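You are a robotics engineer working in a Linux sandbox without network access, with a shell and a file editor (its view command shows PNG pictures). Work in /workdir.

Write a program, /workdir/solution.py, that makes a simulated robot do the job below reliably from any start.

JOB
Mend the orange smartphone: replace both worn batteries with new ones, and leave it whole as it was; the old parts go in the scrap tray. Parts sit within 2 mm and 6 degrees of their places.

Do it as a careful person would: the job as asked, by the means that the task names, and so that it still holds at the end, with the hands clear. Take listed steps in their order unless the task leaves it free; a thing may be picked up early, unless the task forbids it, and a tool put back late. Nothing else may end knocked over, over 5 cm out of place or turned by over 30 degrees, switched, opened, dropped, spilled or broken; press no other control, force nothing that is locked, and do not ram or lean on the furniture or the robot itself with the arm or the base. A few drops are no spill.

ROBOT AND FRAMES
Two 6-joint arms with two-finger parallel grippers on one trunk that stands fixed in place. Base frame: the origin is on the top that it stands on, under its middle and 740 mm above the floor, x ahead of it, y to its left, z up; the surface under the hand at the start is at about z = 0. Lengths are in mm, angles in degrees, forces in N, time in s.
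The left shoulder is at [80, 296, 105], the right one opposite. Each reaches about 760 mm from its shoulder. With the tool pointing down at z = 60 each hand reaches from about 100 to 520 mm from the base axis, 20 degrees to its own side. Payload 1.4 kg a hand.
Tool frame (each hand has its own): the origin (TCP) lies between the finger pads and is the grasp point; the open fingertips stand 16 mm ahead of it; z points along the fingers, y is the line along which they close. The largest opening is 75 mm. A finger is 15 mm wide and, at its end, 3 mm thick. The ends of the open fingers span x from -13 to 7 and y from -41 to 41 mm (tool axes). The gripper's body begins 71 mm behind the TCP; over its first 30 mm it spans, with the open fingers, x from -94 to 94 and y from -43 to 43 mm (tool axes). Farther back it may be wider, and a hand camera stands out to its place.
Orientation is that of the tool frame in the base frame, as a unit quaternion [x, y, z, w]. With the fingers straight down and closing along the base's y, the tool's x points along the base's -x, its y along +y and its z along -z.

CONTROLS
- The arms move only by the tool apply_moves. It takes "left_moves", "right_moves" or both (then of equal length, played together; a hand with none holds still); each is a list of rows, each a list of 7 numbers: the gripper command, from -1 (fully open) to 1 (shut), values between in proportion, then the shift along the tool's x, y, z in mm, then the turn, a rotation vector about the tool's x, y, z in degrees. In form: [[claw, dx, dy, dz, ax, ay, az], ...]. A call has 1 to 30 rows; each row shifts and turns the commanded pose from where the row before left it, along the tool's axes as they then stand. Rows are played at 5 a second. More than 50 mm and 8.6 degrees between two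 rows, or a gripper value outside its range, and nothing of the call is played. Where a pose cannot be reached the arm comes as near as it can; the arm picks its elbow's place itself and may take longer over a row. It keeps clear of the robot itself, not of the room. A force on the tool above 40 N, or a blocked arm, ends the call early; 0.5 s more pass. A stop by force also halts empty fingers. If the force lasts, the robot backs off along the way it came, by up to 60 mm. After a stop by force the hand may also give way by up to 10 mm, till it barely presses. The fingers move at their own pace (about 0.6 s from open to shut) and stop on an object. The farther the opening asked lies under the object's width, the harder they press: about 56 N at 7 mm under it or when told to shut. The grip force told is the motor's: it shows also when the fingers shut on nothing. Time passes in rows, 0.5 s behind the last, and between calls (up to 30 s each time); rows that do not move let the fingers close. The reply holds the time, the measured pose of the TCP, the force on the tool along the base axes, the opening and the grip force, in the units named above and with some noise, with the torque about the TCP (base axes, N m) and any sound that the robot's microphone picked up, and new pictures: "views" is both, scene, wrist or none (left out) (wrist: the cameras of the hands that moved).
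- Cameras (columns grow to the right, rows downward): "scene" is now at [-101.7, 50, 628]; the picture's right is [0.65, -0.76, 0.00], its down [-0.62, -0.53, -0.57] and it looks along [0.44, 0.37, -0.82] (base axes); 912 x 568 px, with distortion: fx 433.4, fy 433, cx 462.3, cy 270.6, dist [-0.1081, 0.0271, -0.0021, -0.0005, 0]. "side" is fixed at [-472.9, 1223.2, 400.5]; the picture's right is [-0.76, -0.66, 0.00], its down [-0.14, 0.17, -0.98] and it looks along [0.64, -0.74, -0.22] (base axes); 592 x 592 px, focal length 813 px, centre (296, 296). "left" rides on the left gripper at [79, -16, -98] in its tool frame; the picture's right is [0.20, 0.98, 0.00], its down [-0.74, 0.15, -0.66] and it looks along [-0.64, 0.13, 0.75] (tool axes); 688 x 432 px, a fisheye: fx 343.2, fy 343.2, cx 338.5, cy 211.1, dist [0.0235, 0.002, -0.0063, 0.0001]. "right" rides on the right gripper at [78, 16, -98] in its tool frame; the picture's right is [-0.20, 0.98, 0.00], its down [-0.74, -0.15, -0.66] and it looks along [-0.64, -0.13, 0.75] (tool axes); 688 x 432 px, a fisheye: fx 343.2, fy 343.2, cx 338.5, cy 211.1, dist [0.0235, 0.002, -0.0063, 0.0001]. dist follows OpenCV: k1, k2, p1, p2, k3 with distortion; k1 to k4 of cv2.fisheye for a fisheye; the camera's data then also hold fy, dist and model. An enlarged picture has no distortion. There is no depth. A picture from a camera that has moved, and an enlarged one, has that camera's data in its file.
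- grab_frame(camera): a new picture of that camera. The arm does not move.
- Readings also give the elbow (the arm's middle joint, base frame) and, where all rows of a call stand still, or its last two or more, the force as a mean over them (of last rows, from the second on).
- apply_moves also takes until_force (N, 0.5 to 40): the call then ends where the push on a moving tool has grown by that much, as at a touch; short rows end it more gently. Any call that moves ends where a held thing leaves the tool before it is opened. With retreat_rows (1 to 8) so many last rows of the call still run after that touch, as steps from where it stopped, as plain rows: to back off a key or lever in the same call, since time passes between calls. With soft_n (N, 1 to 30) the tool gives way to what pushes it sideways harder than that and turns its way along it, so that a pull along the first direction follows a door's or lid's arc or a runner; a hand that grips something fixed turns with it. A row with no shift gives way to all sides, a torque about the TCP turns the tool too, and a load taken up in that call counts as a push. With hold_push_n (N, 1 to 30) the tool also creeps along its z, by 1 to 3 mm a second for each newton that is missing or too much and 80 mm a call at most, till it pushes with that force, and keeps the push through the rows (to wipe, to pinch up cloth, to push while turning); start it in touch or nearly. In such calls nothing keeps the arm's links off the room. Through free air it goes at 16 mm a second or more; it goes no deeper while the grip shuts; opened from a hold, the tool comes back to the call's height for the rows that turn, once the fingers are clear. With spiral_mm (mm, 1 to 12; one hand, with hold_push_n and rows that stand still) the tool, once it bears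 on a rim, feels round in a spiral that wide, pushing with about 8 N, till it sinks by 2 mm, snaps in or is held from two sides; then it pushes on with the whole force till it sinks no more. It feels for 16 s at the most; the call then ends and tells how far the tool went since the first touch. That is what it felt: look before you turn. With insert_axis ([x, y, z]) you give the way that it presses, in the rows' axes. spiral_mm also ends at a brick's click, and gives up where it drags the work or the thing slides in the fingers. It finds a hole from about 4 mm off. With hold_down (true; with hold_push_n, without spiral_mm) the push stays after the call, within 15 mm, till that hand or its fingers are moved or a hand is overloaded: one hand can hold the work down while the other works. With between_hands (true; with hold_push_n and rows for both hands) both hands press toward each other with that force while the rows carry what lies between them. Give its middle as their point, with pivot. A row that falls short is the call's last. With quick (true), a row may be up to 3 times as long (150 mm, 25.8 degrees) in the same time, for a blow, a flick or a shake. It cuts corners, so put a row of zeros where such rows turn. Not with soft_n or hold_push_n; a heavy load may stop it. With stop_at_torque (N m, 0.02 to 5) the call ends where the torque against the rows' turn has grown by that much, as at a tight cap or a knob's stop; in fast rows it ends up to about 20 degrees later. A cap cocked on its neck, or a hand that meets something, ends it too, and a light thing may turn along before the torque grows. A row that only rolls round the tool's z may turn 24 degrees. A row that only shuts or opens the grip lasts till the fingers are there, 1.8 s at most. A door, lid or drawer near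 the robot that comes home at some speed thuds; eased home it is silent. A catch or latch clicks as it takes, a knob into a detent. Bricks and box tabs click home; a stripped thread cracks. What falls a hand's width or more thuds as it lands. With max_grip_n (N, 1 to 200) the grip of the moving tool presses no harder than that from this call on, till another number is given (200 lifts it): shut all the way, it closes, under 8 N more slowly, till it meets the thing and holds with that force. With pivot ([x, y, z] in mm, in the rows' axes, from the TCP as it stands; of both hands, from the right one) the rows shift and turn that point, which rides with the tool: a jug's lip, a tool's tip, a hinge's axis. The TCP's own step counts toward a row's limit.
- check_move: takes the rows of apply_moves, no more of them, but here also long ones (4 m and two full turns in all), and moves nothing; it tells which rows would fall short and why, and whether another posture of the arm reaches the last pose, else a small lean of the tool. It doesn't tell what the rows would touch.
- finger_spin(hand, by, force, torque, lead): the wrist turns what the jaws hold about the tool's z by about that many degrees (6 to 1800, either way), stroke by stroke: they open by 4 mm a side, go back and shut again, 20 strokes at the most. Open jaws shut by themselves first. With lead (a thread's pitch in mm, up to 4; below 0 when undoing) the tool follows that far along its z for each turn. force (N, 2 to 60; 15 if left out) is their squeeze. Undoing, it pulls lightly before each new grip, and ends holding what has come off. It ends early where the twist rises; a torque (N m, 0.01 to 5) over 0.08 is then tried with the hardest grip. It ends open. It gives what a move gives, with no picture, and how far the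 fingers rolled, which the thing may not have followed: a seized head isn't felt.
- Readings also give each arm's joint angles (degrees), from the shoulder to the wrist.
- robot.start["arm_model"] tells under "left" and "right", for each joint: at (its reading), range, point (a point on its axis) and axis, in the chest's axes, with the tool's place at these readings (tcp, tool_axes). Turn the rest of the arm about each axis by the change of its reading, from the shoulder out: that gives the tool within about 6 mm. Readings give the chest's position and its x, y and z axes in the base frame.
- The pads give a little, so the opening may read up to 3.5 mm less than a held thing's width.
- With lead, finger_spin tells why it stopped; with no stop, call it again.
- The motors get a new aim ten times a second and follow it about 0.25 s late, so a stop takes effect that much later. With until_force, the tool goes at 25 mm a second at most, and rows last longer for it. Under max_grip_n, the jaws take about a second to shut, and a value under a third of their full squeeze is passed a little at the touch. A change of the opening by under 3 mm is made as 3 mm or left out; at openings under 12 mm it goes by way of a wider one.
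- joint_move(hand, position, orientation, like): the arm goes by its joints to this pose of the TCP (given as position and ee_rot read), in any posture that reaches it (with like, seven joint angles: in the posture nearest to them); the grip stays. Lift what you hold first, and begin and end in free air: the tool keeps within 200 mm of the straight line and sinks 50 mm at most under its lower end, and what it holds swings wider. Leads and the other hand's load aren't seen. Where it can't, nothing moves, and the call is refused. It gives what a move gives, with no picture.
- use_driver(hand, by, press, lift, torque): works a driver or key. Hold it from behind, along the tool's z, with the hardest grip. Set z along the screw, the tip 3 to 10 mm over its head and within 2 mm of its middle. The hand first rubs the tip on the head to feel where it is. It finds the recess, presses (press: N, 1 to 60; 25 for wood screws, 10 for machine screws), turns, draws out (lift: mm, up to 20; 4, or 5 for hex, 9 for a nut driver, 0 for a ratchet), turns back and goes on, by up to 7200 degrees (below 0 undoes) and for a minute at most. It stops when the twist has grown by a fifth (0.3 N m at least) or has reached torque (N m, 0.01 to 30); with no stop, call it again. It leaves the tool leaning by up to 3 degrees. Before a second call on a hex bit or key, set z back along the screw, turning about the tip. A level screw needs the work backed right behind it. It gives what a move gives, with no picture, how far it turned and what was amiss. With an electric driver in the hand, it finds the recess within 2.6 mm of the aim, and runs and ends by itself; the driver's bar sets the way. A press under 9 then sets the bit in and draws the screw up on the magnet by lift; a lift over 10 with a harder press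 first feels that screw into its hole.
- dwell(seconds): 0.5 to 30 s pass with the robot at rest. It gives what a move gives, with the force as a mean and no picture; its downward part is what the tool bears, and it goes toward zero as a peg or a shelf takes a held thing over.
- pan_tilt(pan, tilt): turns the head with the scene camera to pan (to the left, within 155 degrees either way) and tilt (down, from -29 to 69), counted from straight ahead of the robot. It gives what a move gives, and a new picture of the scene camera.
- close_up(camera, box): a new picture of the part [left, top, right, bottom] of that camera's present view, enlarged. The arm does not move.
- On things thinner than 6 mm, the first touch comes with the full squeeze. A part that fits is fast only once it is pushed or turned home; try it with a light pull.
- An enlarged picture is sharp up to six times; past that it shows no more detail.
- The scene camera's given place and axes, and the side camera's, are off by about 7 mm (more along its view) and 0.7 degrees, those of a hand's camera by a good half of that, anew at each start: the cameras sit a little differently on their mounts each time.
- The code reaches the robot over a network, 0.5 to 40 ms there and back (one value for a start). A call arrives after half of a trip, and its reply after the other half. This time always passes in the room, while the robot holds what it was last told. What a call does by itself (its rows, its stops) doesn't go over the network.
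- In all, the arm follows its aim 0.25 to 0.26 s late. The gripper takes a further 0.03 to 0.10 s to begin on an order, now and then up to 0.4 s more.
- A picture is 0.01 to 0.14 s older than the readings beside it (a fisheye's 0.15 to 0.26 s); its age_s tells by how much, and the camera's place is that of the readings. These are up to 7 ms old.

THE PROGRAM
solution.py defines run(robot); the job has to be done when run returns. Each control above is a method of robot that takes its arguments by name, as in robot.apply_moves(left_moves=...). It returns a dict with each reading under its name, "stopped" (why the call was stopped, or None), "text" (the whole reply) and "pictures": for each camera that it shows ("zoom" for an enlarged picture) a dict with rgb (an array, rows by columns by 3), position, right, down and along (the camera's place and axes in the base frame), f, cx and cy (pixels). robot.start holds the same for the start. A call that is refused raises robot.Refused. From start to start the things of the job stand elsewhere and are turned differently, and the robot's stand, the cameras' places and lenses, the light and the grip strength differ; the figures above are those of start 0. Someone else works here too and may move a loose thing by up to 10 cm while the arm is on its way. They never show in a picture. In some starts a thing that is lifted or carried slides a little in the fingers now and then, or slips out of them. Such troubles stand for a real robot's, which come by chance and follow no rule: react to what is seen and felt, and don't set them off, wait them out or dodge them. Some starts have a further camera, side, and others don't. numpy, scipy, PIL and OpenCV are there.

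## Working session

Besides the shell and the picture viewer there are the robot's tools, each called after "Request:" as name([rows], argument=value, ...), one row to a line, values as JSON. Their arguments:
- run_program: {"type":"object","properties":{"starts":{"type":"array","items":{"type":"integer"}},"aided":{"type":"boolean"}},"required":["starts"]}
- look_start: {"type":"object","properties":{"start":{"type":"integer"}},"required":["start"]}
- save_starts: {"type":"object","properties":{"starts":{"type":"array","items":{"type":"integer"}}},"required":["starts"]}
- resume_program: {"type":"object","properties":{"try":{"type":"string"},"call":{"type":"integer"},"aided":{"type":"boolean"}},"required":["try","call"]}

Start 0 reads:
clock: 0.0
left_position: [387.8, 220.6, 124.4]
left_ee_rot: [0.0, 1.0, -0.002, -0.007]
left_wrist_force: [-0.3, -0.9, -0.1]
left_ft_torque: [0.01, 0.02, 0.0]
left_gripper_width: 75.0
left_grip_force: 0.0
left_joint angles: [11.9, 25.0, 0.0, 74.2, 81.5, 89.7, 11.9]
left_elbow: [188.9, 272.9, 344.0]
right_position: [396.4, -296.7, 122.0]
right_ee_rot: [-0.001, 1.0, 0.002, -0.013]
right_wrist_force: [-0.6, 0.6, -0.4]
right_ft_torque: [0.02, 0.0, 0.0]
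right_gripper_width: 75.0
right_grip_force: 0.1
right_joint angles: [0.4, 25.9, 0.0, 73.6, 82.0, 89.8, 0.3]
right_elbow: [195.0, -299.0, 343.0]
chest position: [0.0, 0.0, 104.9]
chest axes: [[1.0, 0.0, 0.0], [0.0, 1.0, 0.0], [0.0, 0.0, 1.0]]
head pan, tilt: [40.5, 55.0]
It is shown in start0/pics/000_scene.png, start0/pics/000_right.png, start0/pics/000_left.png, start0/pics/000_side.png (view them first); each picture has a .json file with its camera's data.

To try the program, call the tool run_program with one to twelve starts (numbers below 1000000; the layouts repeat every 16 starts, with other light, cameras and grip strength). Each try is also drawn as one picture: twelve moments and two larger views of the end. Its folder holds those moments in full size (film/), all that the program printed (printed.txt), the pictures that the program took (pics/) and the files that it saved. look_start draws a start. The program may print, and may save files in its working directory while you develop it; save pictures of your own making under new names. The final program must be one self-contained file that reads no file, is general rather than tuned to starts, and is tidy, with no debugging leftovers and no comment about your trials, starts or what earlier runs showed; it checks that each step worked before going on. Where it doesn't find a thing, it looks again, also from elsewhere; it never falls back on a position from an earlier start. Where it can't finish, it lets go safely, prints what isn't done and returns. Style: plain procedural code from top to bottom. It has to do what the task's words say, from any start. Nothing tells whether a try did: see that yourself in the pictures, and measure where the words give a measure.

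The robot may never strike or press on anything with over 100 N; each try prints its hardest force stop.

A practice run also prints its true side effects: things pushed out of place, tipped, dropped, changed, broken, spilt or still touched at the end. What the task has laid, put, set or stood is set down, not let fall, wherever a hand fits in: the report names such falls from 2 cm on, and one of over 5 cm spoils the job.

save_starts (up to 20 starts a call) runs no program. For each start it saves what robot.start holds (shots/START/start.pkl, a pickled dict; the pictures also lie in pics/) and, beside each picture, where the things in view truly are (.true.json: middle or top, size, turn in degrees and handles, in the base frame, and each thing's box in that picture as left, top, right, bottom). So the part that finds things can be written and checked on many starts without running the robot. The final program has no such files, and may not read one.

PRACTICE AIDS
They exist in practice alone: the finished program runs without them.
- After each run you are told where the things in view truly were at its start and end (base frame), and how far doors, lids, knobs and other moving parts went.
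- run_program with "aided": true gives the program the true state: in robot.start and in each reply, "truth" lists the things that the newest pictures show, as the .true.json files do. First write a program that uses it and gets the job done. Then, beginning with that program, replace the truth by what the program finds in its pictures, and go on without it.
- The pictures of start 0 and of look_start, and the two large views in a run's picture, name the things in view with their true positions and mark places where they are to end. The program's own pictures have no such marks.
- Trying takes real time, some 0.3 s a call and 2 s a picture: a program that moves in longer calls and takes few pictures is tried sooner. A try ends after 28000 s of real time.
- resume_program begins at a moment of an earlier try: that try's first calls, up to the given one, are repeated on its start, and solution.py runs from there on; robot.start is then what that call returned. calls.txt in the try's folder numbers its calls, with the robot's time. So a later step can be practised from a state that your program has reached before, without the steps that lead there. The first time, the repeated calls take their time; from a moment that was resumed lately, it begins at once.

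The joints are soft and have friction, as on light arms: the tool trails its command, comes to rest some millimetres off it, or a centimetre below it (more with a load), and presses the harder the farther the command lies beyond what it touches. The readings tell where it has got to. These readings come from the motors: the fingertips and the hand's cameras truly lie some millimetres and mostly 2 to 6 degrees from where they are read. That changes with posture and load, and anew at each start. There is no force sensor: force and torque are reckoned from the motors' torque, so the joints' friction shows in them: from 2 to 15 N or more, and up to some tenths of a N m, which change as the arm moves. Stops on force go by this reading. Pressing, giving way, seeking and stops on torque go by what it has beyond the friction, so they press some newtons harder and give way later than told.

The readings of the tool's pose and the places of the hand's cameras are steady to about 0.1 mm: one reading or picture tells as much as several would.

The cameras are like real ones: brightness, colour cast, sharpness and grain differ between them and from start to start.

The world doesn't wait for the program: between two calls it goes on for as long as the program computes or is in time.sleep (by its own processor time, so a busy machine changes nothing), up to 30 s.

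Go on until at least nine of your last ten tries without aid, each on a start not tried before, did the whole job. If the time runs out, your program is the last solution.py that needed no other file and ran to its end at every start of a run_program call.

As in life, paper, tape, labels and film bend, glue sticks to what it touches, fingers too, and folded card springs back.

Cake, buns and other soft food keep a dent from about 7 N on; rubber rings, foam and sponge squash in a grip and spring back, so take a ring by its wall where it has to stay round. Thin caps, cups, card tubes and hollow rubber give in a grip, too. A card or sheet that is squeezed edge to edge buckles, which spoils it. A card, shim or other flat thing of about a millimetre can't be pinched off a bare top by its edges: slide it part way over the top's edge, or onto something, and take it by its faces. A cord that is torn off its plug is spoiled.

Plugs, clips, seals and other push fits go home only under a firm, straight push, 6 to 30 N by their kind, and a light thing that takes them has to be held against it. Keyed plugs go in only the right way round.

```bash
cd /workdir; ls -laR . | head -50; for f in start0/pics/*.json; do echo $f; cat $f; echo; done; nproc; free -g; python3 -c "import cv2, numpy, scipy; print(cv2.__version__, numpy.__version__, scipy.__version__)"
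```

```text
.:
total 16
drwxr-xr-x  4 agent agent 4096 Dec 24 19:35 .
drwxr-xr-x 22 root  root  4096 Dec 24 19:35 ..
drwxr-xr-x  2 agent agent 4096 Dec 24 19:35 pics
drwxr-xr-x  3 agent agent 4096 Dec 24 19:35 start0

./pics:
total 8
drwxr-xr-x 2 agent agent 4096 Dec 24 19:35 .
drwxr-xr-x 4 agent agent 4096 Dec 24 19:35 ..

./start0:
total 12
drwxr-xr-x 3 agent agent 4096 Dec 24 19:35 .
drwxr-xr-x 4 agent agent 4096 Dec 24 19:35 ..
drwxr-xr-x 2 agent agent 4096 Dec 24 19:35 pics

./start0/pics:
total 1856
drwxr-xr-x 2 agent agent   4096 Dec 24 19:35 .
drwxr-xr-x 3 agent agent   4096 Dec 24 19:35 ..
-rw-r--r-- 1 agent agent    270 Jan  1  1970 000_left.json
-rw-r--r-- 1 agent agent 370293 Jan  1  1970 000_left.png
-rw-r--r-- 1 agent agent    271 Jan  1  1970 000_right.json
-rw-r--r-- 1 agent agent 324757 Jan  1  1970 000_right.png
-rw-r--r-- 1 agent agent    272 Jan  1  1970 000_scene.json
-rw-r--r-- 1 agent agent 623001 Jan  1  1970 000_scene.png
-rw-r--r-- 1 agent agent    196 Jan  1  1970 000_side.json
-rw-r--r-- 1 agent agent 545128 Jan  1  1970 000_side.png
start0/pics/000_left.json
{"position": [310.7, 205.6, 223.8], "right": [-0.2027, 0.9792, 0.0005], "down": [0.7478, 0.1544, 0.6457], "along": [0.6322, 0.1312, -0.7637], "f": 343.2, "cx": 338.5, "cy": 211.1, "fy": 343.2, "dist": [0.0235, 0.002, -0.0063, 0.0001], "model": "fisheye", "age_s": 0.246}
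start0/pics/000_right.json
{"position": [319.8, -281.8, 222.3], "right": [0.2005, 0.9797, -0.0015], "down": [0.7566, -0.1539, 0.6355], "along": [0.6225, -0.1285, -0.772], "f": 343.2, "cx": 338.5, "cy": 211.1, "fy": 343.2, "dist": [0.0235, 0.002, -0.0063, 0.0001], "model": "fisheye", "age_s": 0.17}
start0/pics/000_scene.json
{"position": [-101.7, 50.0, 628.0], "right": [0.65, -0.7599, 0.0], "down": [-0.6223, -0.5323, -0.5739], "along": [0.4361, 0.373, -0.8189], "f": 433.4, "cx": 462.3, "cy": 270.6, "fy": 433.0, "dist": [-0.1081, 0.0271, -0.0021, -0.0005, 0], "model": "radial", "age_s": 0.042}
start0/pics/000_side.json
{"position": [-472.9, 1223.2, 400.5], "right": [-0.7555, -0.6552, 0.0], "down": [-0.1439, 0.166, -0.9756], "along": [0.6391, -0.737, -0.2197], "f": 813.3, "cx": 296.0, "cy": 296.0, "age_s": 0.029}
2
               total        used        free      shared  buff/cache   available
Mem:               3           0           3           0           0           3
Swap:              0           0           0
4.12.0 2.3.5 1.16.1
```

View /workdir/start0/pics/000_scene.png

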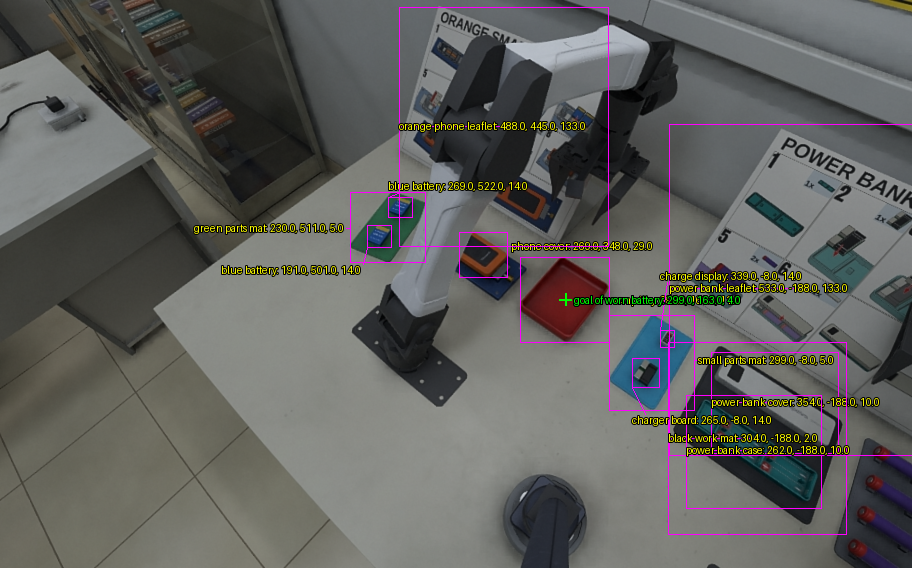

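View /workdir/start0/pics/000_right.png

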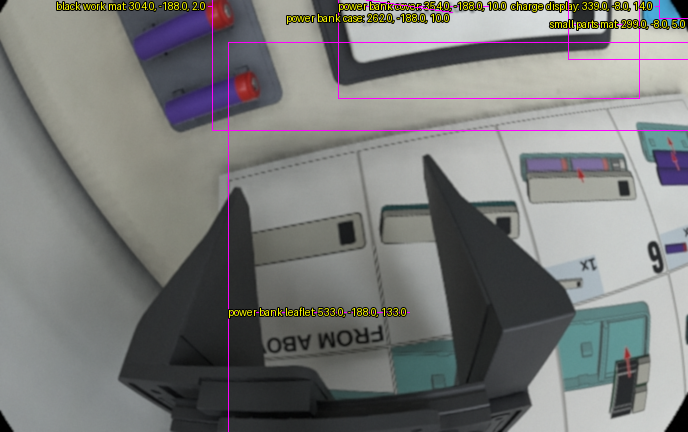

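View /workdir/start0/pics/000_left.png

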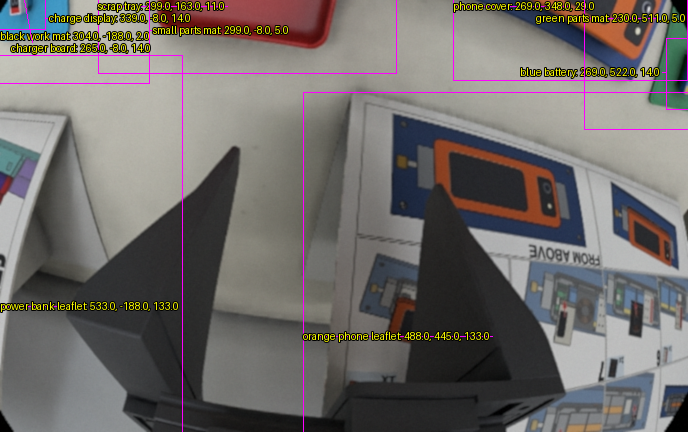

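View /workdir/start0/pics/000_side.png

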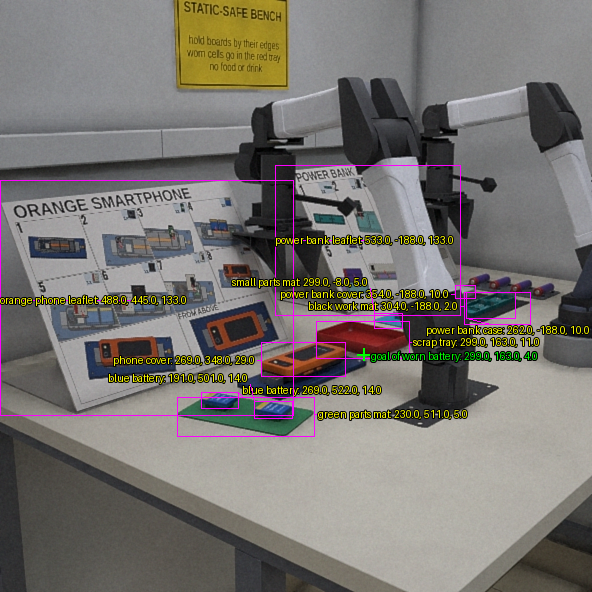

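Request:
save_starts(starts=[0,1,2,3,4,5,6,7,8,9,10,11,12,13,14,15])

```text
shots/0: start.pkl, pics/000_scene.true.json, pics/000_right.true.json, pics/000_left.true.json, pics/000_side.true.json
shots/1: start.pkl, pics/000_scene.true.json, pics/000_right.true.json, pics/000_left.true.json, pics/000_side.true.json
shots/2: start.pkl, pics/000_scene.true.json, pics/000_right.true.json, pics/000_left.true.json, pics/000_side.true.json
shots/3: start.pkl, pics/000_scene.true.json, pics/000_right.true.json, pics/000_left.true.json, pics/000_side.true.json
shots/4: start.pkl, pics/000_scene.true.json, pics/000_right.true.json, pics/000_left.true.json, pics/000_side.true.json
shots/5: start.pkl, pics/000_scene.true.json, pics/000_right.true.json, pics/000_left.true.json, pics/000_side.true.json
shots/6: start.pkl, pics/000_scene.true.json, pics/000_right.true.json, pics/000_left.true.json, pics/000_side.true.json
shots/7: start.pkl, pics/000_scene.true.json, pics/000_right.true.json, pics/000_left.true.json, pics/000_side.true.json
shots/8: start.pkl, pics/000_scene.true.json, pics/000_right.true.json, pics/000_left.true.json, pics/000_side.true.json
shots/9: start.pkl, pics/000_scene.true.json, pics/000_right.true.json, pics/000_left.true.json, pics/000_side.true.json
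shots/10: start.pkl, pics/000_scene.true.json, pics/000_right.true.json, pics/000_left.true.json, pics/000_side.true.json
shots/11: start.pkl, pics/000_scene.true.json, pics/000_right.true.json, pics/000_left.true.json, pics/000_side.true.json
shots/12: start.pkl, pics/000_scene.true.json, pics/000_right.true.json, pics/000_left.true.json, pics/000_side.true.json
shots/13: start.pkl, pics/000_scene.true.json, pics/000_right.true.json, pics/000_left.true.json, pics/000_side.true.json
shots/14: start.pkl, pics/000_scene.true.json, pics/000_right.true.json, pics/000_left.true.json, pics/000_side.true.json
shots/15: start.pkl, pics/000_scene.true.json, pics/000_right.true.json, pics/000_left.true.json, pics/000_side.true.json
```

```bash
cd /workdir; ls shots/0 shots/0/pics; cat shots/0/pics/000_scene.true.json; echo; python3 -c "
import pickle
d=pickle.load(open('shots/0/start.pkl','rb'))
for k,v in d.items():
    if k=='pictures':
        for c,p in v.items(): print(c,{a:(b if a!='rgb' else b.shape) for a,b in p.items()})
    else: print(k,':',v)
"
```

```text
shots/0:
pics
start.pkl

shots/0/pics:
000_left.json
000_left.png
000_left.true.json
000_right.json
000_right.png
000_right.true.json
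000_scene.json
000_scene.png
000_scene.true.json
000_side.json
000_side.png
000_side.true.json
{"time_s": 0.0, "things": [{"name": "blue battery", "centre": [269.0, 522.0, 14.0], "size": [30.0, 40.0, 7.0], "yaw": -75.0, "tilt": 0, "foot_top_z": [10.0, 17.0], "box": [388, 197, 412, 217]}, {"name": "blue battery", "centre": [191.0, 501.0, 14.0], "size": [30.0, 40.0, 7.0], "yaw": -75.0, "tilt": 0, "foot_top_z": [10.0, 17.0], "box": [367, 225, 391, 247]}, {"name": "phone cover", "centre": [269.0, 348.0, 29.0], "size": [132.0, 58.0, 10.0], "yaw": -90.0, "tilt": 0, "foot_top_z": [24.0, 34.0], "box": [459, 232, 507, 277]}, {"name": "scrap tray", "top": [299.0, 163.0, 4.0], "size": [92.0, 122.0], "yaw": -90.0}, {"name": "power bank cover", "centre": [354.0, -188.0, 10.0], "size": [178.0, 47.0, 13.0], "yaw": -90.0, "tilt": 0, "foot_top_z": [3.0, 16.0], "box": [711, 352, 838, 453]}, {"name": "scrap tray", "centre": [299.0, 163.0, 11.0], "size": [100.0, 130.0, 22.0], "yaw": -90.0, "tilt": 0, "foot_top_z": [0.0, 22.0], "box": [520, 257, 609, 342]}, {"name": "power bank leaflet", "centre": [533.0, -188.0, 133.0], "size": [420.0, 193.0, 265.0], "yaw": -90.0, "tilt": 0, "foot_top_z": [0.0, 265.0], "box": [669, 124, 946, 455]}, {"name": "black work mat", "centre": [304.0, -188.0, 2.0], "size": [210.0, 180.0, 3.0], "yaw": -90.0, "tilt": 0, "foot_top_z": [0.0, 3.0], "box": [668, 342, 846, 534]}, {"name": "power bank case", "centre": [262.0, -188.0, 10.0], "size": [178.0, 47.0, 13.0], "yaw": -90.0, "tilt": 0, "foot_top_z": [3.0, 16.0], "box": [686, 395, 821, 508]}, {"name": "orange phone leaflet", "centre": [488.0, 445.0, 133.0], "size": [420.0, 193.0, 265.0], "yaw": -91.0, "tilt": 0, "foot_top_z": [0.0, 265.0], "box": [399, 7, 608, 246]}, {"name": "charge display", "centre": [339.0, -8.0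, 14.0], "size": [12.0, 24.0, 8.0], "yaw": -90.0, "tilt": 0, "foot_top_z": [10.0, 18.0], "box": [660, 330, 674, 347]}, {"name": "small parts mat", "centre": [299.0, -8.0, 5.0], "size": [80.0, 150.0, 10.0], "yaw": -90.0, "tilt": 0, "foot_top_z": [0.0, 10.0], "box": [609, 315, 694, 410]}, {"name": "charger board", "centre": [265.0, -8.0, 14.0], "size": [25.0, 36.0, 7.0], "yaw": -90.0, "tilt": 0, "foot_top_z": [10.0, 17.0], "box": [632, 358, 659, 387]}, {"name": "green parts mat", "centre": [230.0, 511.0, 5.0], "size": [90.0, 160.0, 10.0], "yaw": -75.0, "tilt": 0, "foot_top_z": [0.0, 10.0], "box": [350, 192, 425, 262]}]}
stopped : None
text : clock: 0.0
left_position: [387.8, 220.6, 124.4]
left_ee_rot: [0.0, 1.0, -0.002, -0.007]
left_wrist_force: [-0.3, -0.9, -0.1]
left_ft_torque: [0.01, 0.02, 0.0]
left_gripper_width: 75.0
left_grip_force: 0.0
left_joint angles: [11.9, 25.0, 0.0, 74.2, 81.5, 89.7, 11.9]
left_elbow: [188.9, 272.9, 344.0]
right_position: [396.4, -296.7, 122.0]
right_ee_rot: [-0.001, 1.0, 0.002, -0.013]
right_wrist_force: [-0.6, 0.6, -0.4]
right_ft_torque: [0.02, 0.0, 0.0]
right_gripper_width: 75.0
right_grip_force: 0.1
right_joint angles: [0.4, 25.9, 0.0, 73.6, 82.0, 89.8, 0.3]
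right_elbow: [195.0, -299.0, 343.0]
chest position: [0.0, 0.0, 104.9]
chest axes: [[1.0, 0.0, 0.0], [0.0, 1.0, 0.0], [0.0, 0.0, 1.0]]
head pan, tilt: [40.5, 55.0]
clock : 0.0
left_position : [387.8, 220.6, 124.4]
left_ee_rot : [0.0, 1.0, -0.002, -0.007]
left_wrist_force : [-0.3, -0.9, -0.1]
left_ft_torque : [0.01, 0.02, 0.0]
left_gripper_width : 75.0
left_grip_force : 0.0
left_joint angles : [11.9, 25.0, 0.0, 74.2, 81.5, 89.7, 11.9]
left_elbow : [188.9, 272.9, 344.0]
right_position : [396.4, -296.7, 122.0]
right_ee_rot : [-0.001, 1.0, 0.002, -0.013]
right_wrist_force : [-0.6, 0.6, -0.4]
right_ft_torque : [0.02, 0.0, 0.0]
right_gripper_width : 75.0
right_grip_force : 0.1
right_joint angles : [0.4, 25.9, 0.0, 73.6, 82.0, 89.8, 0.3]
right_elbow : [195.0, -299.0, 343.0]
chest position : [0.0, 0.0, 104.9]
chest axes : [[1.0, 0.0, 0.0], [0.0, 1.0, 0.0], [0.0, 0.0, 1.0]]
head pan, tilt : [40.5, 55.0]
scene {'position': array([-101.7,   50. ,  628. ]), 'right': array([ 0.65  , -0.7599,  0.    ]), 'down': array([-0.6223, -0.5323, -0.5739]), 'along': array([ 0.4361,  0.373 , -0.8189]), 'f': 433.4, 'cx': 462.3, 'cy': 270.6, 'fy': 433.0, 'dist': array([-0.1081,  0.0271, -0.0021, -0.0005,  0.    ]), 'model': 'radial', 'age_s': 0.042, 'rgb': (568, 912, 3)}
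right {'position': array([ 319.8, -281.8,  222.3]), 'right': array([ 0.2005,  0.9797, -0.0015]), 'down': array([ 0.7566, -0.1539,  0.6355]), 'along': array([ 0.6225, -0.1285, -0.772 ]), 'f': 343.2, 'cx': 338.5, 'cy': 211.1, 'fy': 343.2, 'dist': array([ 0.0235,  0.002 , -0.0063,  0.0001]), 'model': 'fisheye', 'age_s': 0.17, 'rgb': (432, 688, 3)}
left {'position': array([310.7, 205.6, 223.8]), 'right': array([-2.027e-01,  9.792e-01,  5.000e-04]), 'down': array([0.7478, 0.1544, 0.6457]), 'along': array([ 0.6322,  0.1312, -0.7637]), 'f': 343.2, 'cx': 338.5, 'cy': 211.1, 'fy': 343.2, 'dist': array([ 0.0235,  0.002 , -0.0063,  0.0001]), 'model': 'fisheye', 'age_s': 0.246, 'rgb': (432, 688, 3)}
side {'position': array([-472.9, 1223.2,  400.5]), 'right': array([-0.7555, -0.6552,  0.    ]), 'down': array([-0.1439,  0.166 , -0.9756]), 'along': array([ 0.6391, -0.737 , -0.2197]), 'f': 813.3, 'cx': 296.0, 'cy': 296.0, 'age_s': 0.029, 'rgb': (592, 592, 3)}
arm_model : {'left': {'at': [11.92, 25.04, 0.0, 74.21, 81.51, 89.68, 11.9], 'range': [[-148.0, 173.0], [-88.0, 118.0], [0.0, 0.0], [2.0, 175.0], [-88.0, 88.0], [2.0, 178.0], [-118.0, 118.0]], 'point': [[60.0, 300.0, -40.9], [79.6, 295.8, 0.0], [79.6, 295.8, 0.0], [188.9, 272.8, 239.2], [434.9, 220.9, 259.1], [472.6, 212.9, 184.6], [433.5, 221.0, 149.8]], 'axis': [[0.0, 0.0, -1.0], [0.2065, 0.9785, 0.0], [0.0, 0.0, 0.0], [0.2065, 0.9785, 0.0], [0.2065, 0.9785, 0.0], [0.9784, -0.2065, -0.0131], [0.0139, 0.0027, 0.9999]], 'slides': [False, False, False, False, False, False, False], 'tcp': [387.7, 220.6, 19.4], 'tool_axes': [[-0.9999, 0.0003, 0.0139], [0.0002, 1.0, -0.0027], [-0.0139, -0.0027, -0.9999]]}, 'right': {'at': [0.41, 25.89, 0.0, 73.65, 82.01, 89.76, 0.27], 'range': [[-148.0, 173.0], [-88.0, 118.0], [0.0, 0.0], [2.0, 175.0],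 [-88.0, 88.0], [2.0, 178.0], [-118.0, 118.0]], 'point': [[60.0, -300.0, -40.9], [80.0, -299.8, 0.0], [80.0, -299.8, 0.0], [195.3, -299.0, 237.5], [446.8, -297.2, 256.1], [484.3, -297.0, 181.1], [443.9, -297.1, 146.9]], 'axis': [[0.0, 0.0, 1.0], [-0.0072, 1.0, 0.0], [0.0, 0.0, 0.0], [-0.0072, 1.0, 0.0], [-0.0072, 1.0, 0.0], [-0.9996, -0.0072, 0.027], [-0.027, 0.004, -0.9996]], 'slides': [False, False, False, False, False, False, False], 'tcp': [396.3, -296.7, 17.1], 'tool_axes': [[-0.9996, -0.0024, 0.027], [-0.0023, 1.0, 0.0041], [-0.027, 0.004, -0.9996]]}}
```

```bash
cd /workdir; mkdir -p tmp; python3 -c "
import pickle, cv2, numpy as np
for g in range(4):
    ims=[]
    for s in range(4*g,4*g+4):
        d=pickle.load(open(f'shots/{s}/start.pkl','rb'))
        im=d['pictures']['scene']['rgb'][:,:,::-1].copy()
        print(s,im.shape,list(d['pictures']), d.get('head pan, tilt'))
        cv2.putText(im,str(s),(10,40),0,1.2,(0,255,255),3)
        ims.append(cv2.resize(im,(912,568)))
    cv2.imwrite(f'tmp/m{g}.png',np.vstack([np.hstack(ims[:2]),np.hstack(ims[2:])]))
"
```

```text
0 (568, 912, 3) ['scene', 'right', 'left', 'side'] [40.5, 55.0]
1 (568, 912, 3) ['scene', 'right', 'left', 'side'] [21.8, 57.0]
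2 (568, 912, 3) ['scene', 'right', 'left', 'side'] [56.2, 64.0]
3 (568, 912, 3) ['scene', 'right', 'left', 'side'] [53.2, 62.3]
4 (568, 912, 3) ['scene', 'right', 'left', 'side'] [53.3, 48.8]
5 (568, 912, 3) ['scene', 'right', 'left', 'side'] [21.9, 43.7]
6 (568, 912, 3) ['scene', 'right', 'left', 'side'] [19.9, 57.5]
7 (568, 912, 3) ['scene', 'right', 'left', 'side'] [51.6, 58.1]
8 (568, 912, 3) ['scene', 'right', 'left', 'side'] [15.7, 45.5]
9 (568, 912, 3) ['scene', 'right', 'left', 'side'] [46.1, 45.5]
10 (568, 912, 3) ['scene', 'right', 'left', 'side'] [52.9, 57.8]
11 (568, 912, 3) ['scene', 'right', 'left', 'side'] [45.3, 52.5]
12 (568, 912, 3) ['scene', 'right', 'left', 'side'] [12.9, 62.8]
13 (568, 912, 3) ['scene', 'right', 'left', 'side'] [51.6, 52.5]
14 (568, 912, 3) ['scene', 'right', 'left', 'side'] [19.8, 56.5]
15 (568, 912, 3) ['scene', 'right', 'left', 'side'] [22.1, 50.3]
```

View /workdir/tmp/m0.png

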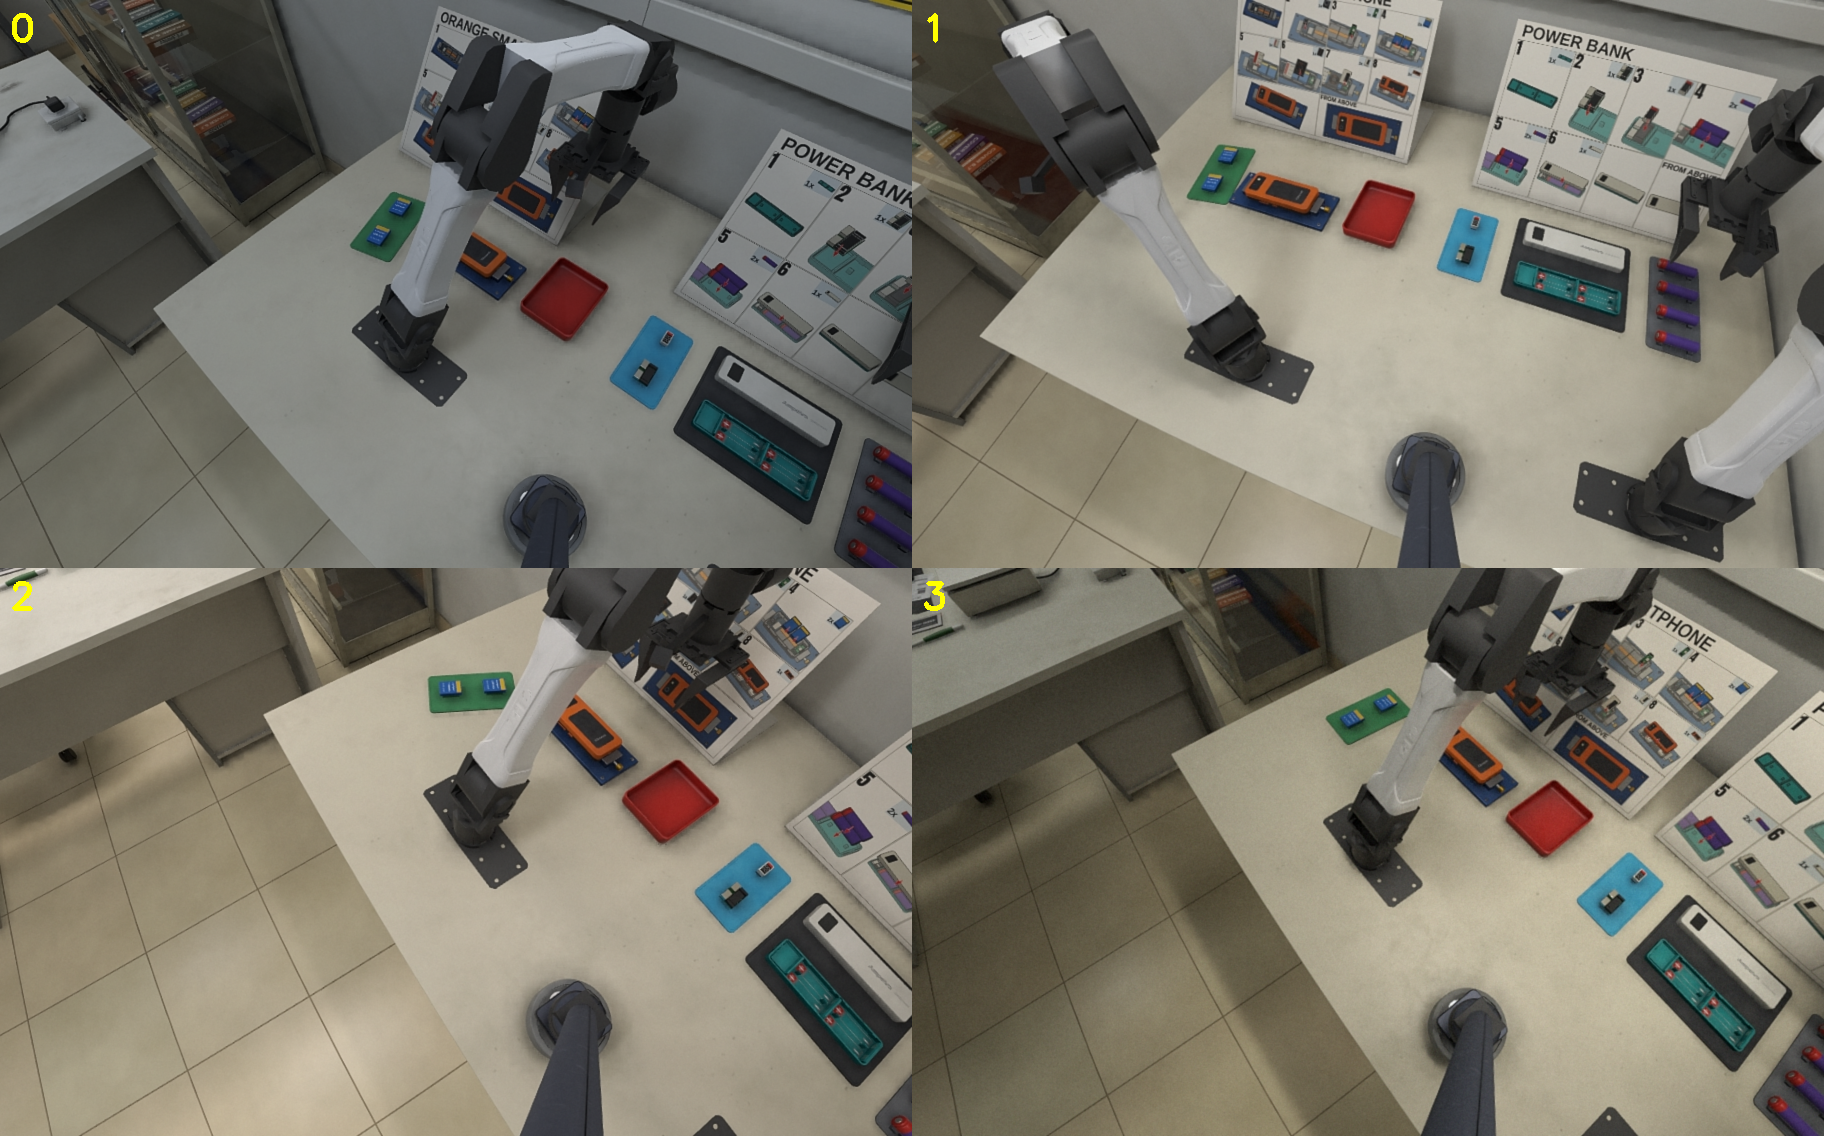

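```bash
cd /workdir; python3 -c "
import json,glob,pickle
for s in range(16):
    th={}
    for f in glob.glob(f'shots/{s}/pics/*.true.json'):
        for t in json.load(open(f))['things']:
            if 'centre' in t: th[(t['name'],tuple(t['centre']))]=t
    d=pickle.load(open(f'shots/{s}/start.pkl','rb'))
    print('--',s,d['left_position'],d['right_position'],d['pictures']['scene']['position'], d['arm_model']['left']['point'][0])
    for k in sorted(th):
        t=th[k]
        if any(w in t['name'] for w in ['power bank c','charge']): continue
        print('   ',t['name'],t['centre'],t['size'],t['yaw'])
" | head -120
```

```text
-- 0 [387.8, 220.6, 124.4] [396.4, -296.7, 122.0] [-101.7   50.   628. ] [60.0, 300.0, -40.9]
    black work mat [304.0, -188.0, 2.0] [210.0, 180.0, 3.0] -90.0
    blue battery [191.0, 501.0, 14.0] [30.0, 40.0, 7.0] -75.0
    blue battery [269.0, 522.0, 14.0] [30.0, 40.0, 7.0] -75.0
    green parts mat [230.0, 511.0, 5.0] [90.0, 160.0, 10.0] -75.0
    orange phone leaflet [488.0, 445.0, 133.0] [420.0, 193.0, 265.0] -91.0
    phone cover [269.0, 348.0, 29.0] [132.0, 58.0, 10.0] -90.0
    power bank leaflet [533.0, -188.0, 133.0] [420.0, 193.0, 265.0] -90.0
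    scrap tray [299.0, 163.0, 11.0] [100.0, 130.0, 22.0] -90.0
    small parts mat [299.0, -8.0, 5.0] [80.0, 150.0, 10.0] -90.0
-- 1 [188.5, 627.8, 120.0] [394.1, -296.8, 123.9] [-90.9  27.6 625.2] [60.0, 300.0, -40.9]
    black work mat [404.0, -138.0, 2.0] [210.0, 180.0, 3.0] -90.0
    blue battery [354.0, 549.0, 14.0] [30.0, 40.0, 7.0] -81.0
    blue battery [433.0, 562.0, 14.0] [30.0, 40.0, 7.0] -81.0
    green parts mat [394.0, 555.0, 5.0] [90.0, 160.0, 10.0] -81.0
    phone cover [369.0, 398.0, 29.0] [132.0, 58.0, 10.0] -90.0
    power bank leaflet [633.0, -138.0, 133.0] [420.0, 193.0, 265.0] -90.0
    small parts mat [399.0, 42.0, 5.0] [80.0, 150.0, 10.0] -90.0
-- 2 [397.2, 296.5, 116.3] [397.8, -296.5, 121.6] [-123.6   54.4  616.6] [60.0, 300.0, -40.9]
    black work mat [354.0, -188.0, 2.0] [210.0, 180.0, 3.0] -90.0
    blue battery [179.0, 553.0, 14.0] [30.0, 40.0, 7.0] -119.0
    blue battery [250.0, 515.0, 14.0] [30.0, 40.0, 7.0] -119.0
    green parts mat [214.0, 534.0, 5.0] [90.0, 160.0, 10.0] -119.0
    orange phone leaflet [570.0, 381.0, 133.0] [420.0, 193.0, 265.0] -90.0
    phone cover [319.0, 348.0, 29.0] [132.0, 58.0, 10.0] -90.0
    power bank leaflet [583.0, -188.0, 133.0] [420.0, 193.0, 265.0] -90.0
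    scrap tray [349.0, 163.0, 11.0] [100.0, 130.0, 22.0] -90.0
    small parts mat [349.0, -8.0, 5.0] [80.0, 150.0, 10.0] -90.0
-- 3 [397.2, 297.1, 123.4] [397.2, -296.6, 122.1] [-119.4   54.3  618.8] [60.0, 300.0, -40.9]
    black work mat [354.0, -188.0, 2.0] [210.0, 180.0, 3.0] -90.0
    blue battery [201.0, 554.0, 14.0] [30.0, 40.0, 7.0] -93.0
    blue battery [281.0, 550.0, 14.0] [30.0, 40.0, 7.0] -93.0
    green parts mat [241.0, 552.0, 5.0] [90.0, 160.0, 10.0] -93.0
    orange phone leaflet [559.0, 286.0, 133.0] [420.0, 193.0, 265.0] -87.0
    phone cover [319.0, 348.0, 29.0] [132.0, 58.0, 10.0] -90.0
    power bank leaflet [583.0, -188.0, 133.0] [420.0, 193.0, 265.0] -90.0
    scrap tray [349.0, 163.0, 11.0] [100.0, 130.0, 22.0] -90.0
    small parts mat [349.0, -8.0, 5.0] [80.0, 150.0, 10.0] -90.0
-- 4 [188.7, 627.8, 116.6] [397.3, -296.4, 122.6] [-110.1   67.   636.6] [60.0, 300.0, -40.9]
    black work mat [304.0, -138.0, 2.0] [210.0, 180.0, 3.0] -90.0
    blue battery [131.0, 575.0, 14.0] [30.0, 40.0, 7.0] -68.0
    blue battery [205.0, 605.0, 14.0] [30.0, 40.0, 7.0] -68.0
    green parts mat [168.0, 590.0, 5.0] [90.0, 160.0, 10.0] -68.0
    orange phone leaflet [524.0, 422.0, 133.0] [420.0, 193.0, 265.0] -84.0
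    phone cover [269.0, 398.0, 29.0] [132.0, 58.0, 10.0] -90.0
    power bank leaflet [533.0, -138.0, 133.0] [420.0, 193.0, 265.0] -90.0
    scrap tray [299.0, 213.0, 11.0] [100.0, 130.0, 22.0] -90.0
    small parts mat [299.0, 42.0, 5.0] [80.0, 150.0, 10.0] -90.0
-- 5 [397.0, 296.8, 122.4] [397.6, -296.8, 121.8] [-78.2  33.  644.3] [60.0, 300.0, -40.9]
    black work mat [354.0, -188.0, 2.0] [210.0, 180.0, 3.0] -90.0
    blue battery [232.0, 573.0, 14.0] [30.0, 40.0, 7.0] -114.0
    blue battery [305.0, 540.0, 14.0] [30.0, 40.0, 7.0] -114.0
    green parts mat [268.0, 556.0, 5.0] [90.0, 160.0, 10.0] -114.0
    orange phone leaflet [553.0, 287.0, 133.0] [420.0, 193.0, 265.0] -91.0
    phone cover [319.0, 348.0, 29.0] [132.0, 58.0, 10.0] -90.0
    power bank leaflet [583.0, -188.0, 133.0] [420.0, 193.0, 265.0] -90.0
    scrap tray [349.0, 163.0, 11.0] [100.0, 130.0, 22.0] -90.0
    small parts mat [349.0, -8.0, 5.0] [80.0, 150.0, 10.0] -90.0
-- 6 [188.5, 628.3, 116.1] [396.6, -297.0, 122.3] [-90.6  25.2 624.6] [60.0, 300.0, -40.9]
    black work mat [354.0, -138.0, 2.0] [210.0, 180.0, 3.0] -90.0
    blue battery [294.0, 561.0, 14.0] [30.0, 40.0, 7.0] -101.0
    blue battery [373.0, 546.0, 14.0] [30.0, 40.0, 7.0] -101.0
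    green parts mat [334.0, 553.0, 5.0] [90.0, 160.0, 10.0] -101.0
    phone cover [319.0, 398.0, 29.0] [132.0, 58.0, 10.0] -90.0
    power bank leaflet [583.0, -138.0, 133.0] [420.0, 193.0, 265.0] -90.0
    small parts mat [349.0, 42.0, 5.0] [80.0, 150.0, 10.0] -90.0
-- 7 [396.2, 296.6, 117.2] [396.7, -297.0, 122.2] [-114.6   57.3  623.9] [60.0, 300.0, -40.9]
    black work mat [304.0, -188.0, 2.0] [210.0, 180.0, 3.0] -90.0
    blue battery [230.0, 596.0, 14.0] [30.0, 40.0, 7.0] -115.0
    blue battery [303.0, 563.0, 14.0] [30.0, 40.0, 7.0] -115.0
    green parts mat [266.0, 579.0, 5.0] [90.0, 160.0, 10.0] -115.0
    orange phone leaflet [530.0, 418.0, 133.0] [420.0, 193.0, 265.0] -85.0
    phone cover [269.0, 348.0, 29.0] [132.0, 58.0, 10.0] -90.0
    power bank leaflet [533.0, -188.0, 133.0] [420.0, 193.0, 265.0] -90.0
    scrap tray [299.0, 163.0, 11.0] [100.0, 130.0, 22.0] -90.0
    small parts mat [299.0, -8.0, 5.0] [80.0, 150.0, 10.0] -90.0
-- 8 [398.0, 296.5, 104.5] [393.4, -297.1, 125.1] [-76.5  23.4 641.6] [60.0, 300.0, -40.9]
    black work mat [404.0, -188.0, 2.0] [210.0, 180.0, 3.0] -90.0
    blue battery [340.0, 599.0, 14.0] [30.0, 40.0, 7.0] -117.0
    blue battery [412.0, 562.0, 14.0] [30.0, 40.0, 7.0] -117.0
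    green parts mat [376.0, 581.0, 5.0] [90.0, 160.0, 10.0] -117.0
    orange phone leaflet [634.0, 327.0, 133.0] [420.0, 193.0, 265.0] -86.0
    phone cover [369.0, 348.0, 29.0] [132.0, 58.0, 10.0] -90.0
    power bank leaflet [633.0, -188.0, 133.0] [420.0, 193.0, 265.0] -90.0
    scrap tray [399.0, 163.0, 11.0] [100.0, 130.0, 22.0] -90.0
    small parts mat [399.0, -8.0, 5.0] [80.0, 150.0, 10.0] -90.0
-- 9 [396.6, 296.6, 133.5] [394.2, -297.0, 126.9] [-99.9  62.5 641.5] [60.0, 300.0, -40.9]
    black work mat [354.0, -188.0, 2.0] [210.0, 180.0, 3.0] -90.0
    blue battery [238.0, 515.0, 14.0] [30.0, 40.0, 7.0] -90.0
    blue battery [318.0, 516.0, 14.0] [30.0, 40.0, 7.0] -90.0
    green parts mat [278.0, 515.0, 5.0] [90.0, 160.0, 10.0] -90.0
    orange phone leaflet [584.0, 379.0, 133.0] [420.0, 193.0, 265.0] -93.0
    phone cover [319.0, 348.0, 29.0] [132.0, 58.0, 10.0] -90.0
    power bank leaflet [583.0, -188.0, 133.0] [420.0, 193.0, 265.0] -90.0
    scrap tray [349.0, 163.0, 11.0] [100.0, 130.0, 22.0] -90.0
    small parts mat [349.0, -8.0, 5.0] [80.0, 150.0, 10.0] -90.0
-- 10 [399.0, 296.3, 113.0] [397.2, -296.9, 122.2] [-115.7   58.6  624.3] [60.0, 300.0, -40.9]
    black work mat [354.0, -138.0, 2.0] [210.0, 180.0, 3.0] -90.0
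    blue battery [181.0, 578.0, 14.0] [30.0, 40.0, 7.0] -99.0
    blue battery [260.0, 566.0, 14.0] [30.0, 40.0, 7.0] -99.0
    green parts mat [221.0, 572.0, 5.0] [90.0, 160.0, 10.0] -99.0
    orange phone leaflet [558.0, 354.0, 133.0] [420.0, 193.0, 265.0] -84.0
    phone cover [319.0, 398.0, 29.0] [132.0, 58.0, 10.0] -90.0
    power bank leaflet [583.0, -138.0, 133.0] [420.0, 193.0, 265.0] -90.0
    scrap tray [349.0, 213.0, 11.0] [100.0, 130.0, 22.0] -90.0
    small parts mat [349.0, 42.0, 5.0] [80.0, 150.0, 10.0] -90.0
-- 11 [396.5, 296.6, 124.1] [398.7, -297.3, 126.8] [-104.    56.6  631.3] [60.0, 300.0, -40.9]
    black work mat [404.0, -188.0, 2.0] [210.0, 180.0, 3.0] -90.0
    blue battery [223.0, 521.0, 14.0] [30.0, 40.0, 7.0] -64.0
    blue battery [295.0, 556.0, 14.0] [30.0, 40.0, 7.0] -64.0
    green parts mat [259.0, 539.0, 5.0] [90.0, 160.0, 10.0] -64.0
    orange phone leaflet [598.0, 277.0, 133.0] [420.0, 193.0, 265.0] -87.0
    phone cover [369.0, 348.0, 29.0] [132.0, 58.0, 10.0] -90.0
    power bank leaflet [633.0, -188.0, 133.0] [420.0, 193.0, 265.0] -90.0
    scrap tray [399.0, 163.0, 11.0] [100.0, 130.0, 22.0] -90.0
    small parts mat [399.0, -8.0, 5.0] [80.0, 150.0, 10.0] -90.0
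-- 12 [395.2, 296.7, 117.3] [398.4, -296.7, 122.0] [-94.6  15.  618.1] [60.0, 300.0, -40.9]
    black work mat [354.0, -188.0, 2.0] [210.0, 180.0, 3.0] -90.0
    blue battery [280.0, 500.0, 14.0] [30.0, 40.0, 7.0] -79.0
    blue battery [359.0, 515.0, 14.0] [30.0, 40.0, 7.0] -79.0
```

```bash
cd /workdir; cat > solution.py <<'E'
import numpy as np, cv2
def proj(p, X):
    R=np.array([p['right'],p['down'],p['along']]); c=R@(np.array(X,float)-p['position'])
    x,y=c[0]/c[2],c[1]/c[2]; k1,k2,p1,p2,k3=p['dist']; r2=x*x+y*y; d=1+k1*r2+k2*r2*r2
    return p['f']*x*d+p['cx'], p['fy']*y*d+p['cy']
def run(robot):
    r=robot.pan_tilt(pan=33,tilt=38)
    print(r['text'])
    p=r['pictures']['scene']
    for t in r.get('truth',[]): print(t)
    def cu(X,h):
        u,v=proj(p,X)
        q=robot.close_up(camera='scene',box=[int(u-h*1.5),int(v-h),int(u+h*1.5),int(v+h)])
        z=q['pictures']['zoom']; print(q['text']); print({k:(v if k!='rgb' else v.shape) for k,v in z.items()})
    L=[t for t in r['truth'] if t['name']=='orange phone leaflet'] if isinstance(r['truth'],list) else [t for t in r['truth']['things'] if t['name']=='orange phone leaflet']
    c=np.array(L[0]['centre']) if L else np.array([600,400,133])
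    cu(c,90)
    for dy in (105,0,-105):
        for dz,dx in ((60,45),(-60,-45)):
            cu(c+[dx,dy,dz],45)
    cu([369,398,29],45)
    cu([394,555,14],45)
E
```

```text
(no output)
```

Request:
run_program(starts=[1], aided=true)

```text
start 1: the program ran to its end; ended at 2 s after 10 calls; force stops 0; side effects: none; picture: runs/002_start1/film.png
truly, at the start (base frame, mm): blue battery middle [433.0, 562.0, 14.0], turned -81.0 degrees; blue battery middle [354.0, 549.0, 14.0], turned -81.0 degrees; phone cover middle [369.0, 398.0, 29.0], turned -90.0 degrees; scrap tray top [399.0, 213.0, 4.0], turned -90.0 degrees; black work mat middle [404.0, -138.0, 2.0], turned -90.0 degrees; power bank cover middle [454.0, -138.0, 10.0], turned -90.0 degrees; power bank case middle [362.0, -138.0, 10.0], turned -90.0 degrees; green parts mat middle [394.0, 555.0, 5.0], turned -81.0 degrees; power bank leaflet middle [633.0, -138.0, 133.0], turned -90.0 degrees; charger board middle [365.0, 42.0, 14.0], turned -90.0 degrees; charge display middle [439.0, 42.0, 14.0], turned -90.0 degrees; small parts mat middle [399.0, 42.0, 5.0], turned -90.0 degrees
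truly, at the end (base frame, mm): blue battery middle [433.0, 562.0, 14.0], turned -81.0 degrees; blue battery middle [354.0, 549.0, 14.0], turned -81.0 degrees; phone cover middle [369.0, 398.0, 29.0], turned -90.0 degrees; scrap tray top [399.0, 213.0, 4.0], turned -90.0 degrees; black work mat middle [404.0, -138.0, 2.0], turned -90.0 degrees; power bank cover middle [454.0, -138.0, 10.0], turned -90.0 degrees; power bank case middle [362.0, -138.0, 10.0], turned -90.0 degrees; green parts mat middle [394.0, 555.0, 5.0], turned -81.0 degrees; power bank leaflet middle [633.0, -138.0, 133.0], turned -90.0 degrees; charger board middle [365.0, 42.0, 14.0], turned -90.0 degrees; charge display middle [439.0, 42.0, 14.0], turned -90.0 degrees; small parts mat middle [399.0, 42.0, 5.0], turned -90.0 degrees
603,  0.4303, -0.6155]), 'f': 1353.7, 'cx': 334.0, 'cy': 376.4, 'age_s': 0.038, 'rgb': (572, 912, 3)}
6.27 times; it has an f, cx and cy of its own
{'position': array([-82.3,  50.6, 653.3]), 'right': array([ 0.546 , -0.8378,  0.    ]), 'down': array([-0.5156, -0.336 , -0.7882]), 'along': array([ 0.6604,  0.4303, -0.6154]), 'f': 2732.9, 'cx': 410.0, 'cy': 763.6, 'age_s': 0.044, 'rgb': (572, 912, 3)}
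6.32 times; it has an f, cx and cy of its own
{'position': array([-82.3,  50.6, 653.3]), 'right': array([ 0.546 , -0.8378,  0.    ]), 'down': array([-0.5156, -0.336 , -0.7882]), 'along': array([ 0.6604,  0.4303, -0.6154]), 'f': 2755.8, 'cx': 550.1, 'cy': 359.1, 'age_s': 0.027, 'rgb': (572, 912, 3)}
6.25 times; it has an f, cx and cy of its own
{'position': array([-82.3,  50.6, 653.3]), 'right': array([ 0.546 , -0.8378,  0.    ]), 'down': array([-0.5156, -0.336 , -0.7882]), 'along': array([ 0.6604,  0.4303, -0.6154]), 'f': 2727.2, 'cx': 143.3, 'cy': 681.7, 'age_s': 0.02, 'rgb': (572, 912, 3)}
6.31 times; it has an f, cx and cy of its own
{'position': array([-82.3,  50.6, 653.3]), 'right': array([ 0.546 , -0.8378,  0.    ]), 'down': array([-0.5156, -0.336 , -0.7882]), 'along': array([ 0.6604,  0.4303, -0.6154]), 'f': 2750.0, 'cx': 295.0, 'cy': 257.4, 'age_s': 0.027, 'rgb': (572, 912, 3)}
6.23 times; it has an f, cx and cy of its own
{'position': array([-82.3,  50.6, 653.3]), 'right': array([ 0.546 , -0.8378,  0.    ]), 'down': array([-0.5156, -0.336 , -0.7882]), 'along': array([ 0.6604,  0.4303, -0.6154]), 'f': 2715.8, 'cx': -147.1, 'cy': 586.9, 'age_s': 0.02, 'rgb': (572, 912, 3)}
6.26 times; it has an f, cx and cy of its own
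{'position': array([-82.3,  50.6, 653.3]), 'right': array([ 0.546 , -0.8378,  0.    ]), 'down': array([-0.5156, -0.336 , -0.7882]), 'along': array([ 0.6604,  0.4303, -0.6154]), 'f': 2730.0, 'cx': 10.3, 'cy': 142.3, 'age_s': 0.036, 'rgb': (572, 912, 3)}
6.22 times; it has an f, cx and cy of its own
{'position': array([-82.3,  50.6, 653.3]), 'right': array([ 0.546 , -0.8378,  0.    ]), 'down': array([-0.5156, -0.336 , -0.7882]), 'along': array([ 0.6604,  0.4303, -0.6154]), 'f': 2713.0, 'cx': 606.3, 'cy': -183.1, 'age_s': 0.043, 'rgb': (572, 912, 3)}
6.23 times; it has an f, cx and cy of its own
{'position': array([-82.3,  50.6, 653.3]), 'right': array([ 0.546 , -0.8378,  0.    ]), 'down': array([-0.5156, -0.336 , -0.7882]), 'along': array([ 0.6604,  0.4303, -0.6154]), 'f': 2718.7, 'cx': 942.3, 'cy': 22.5, 'age_s': 0.036, 'rgb': (572, 912, 3)}
```

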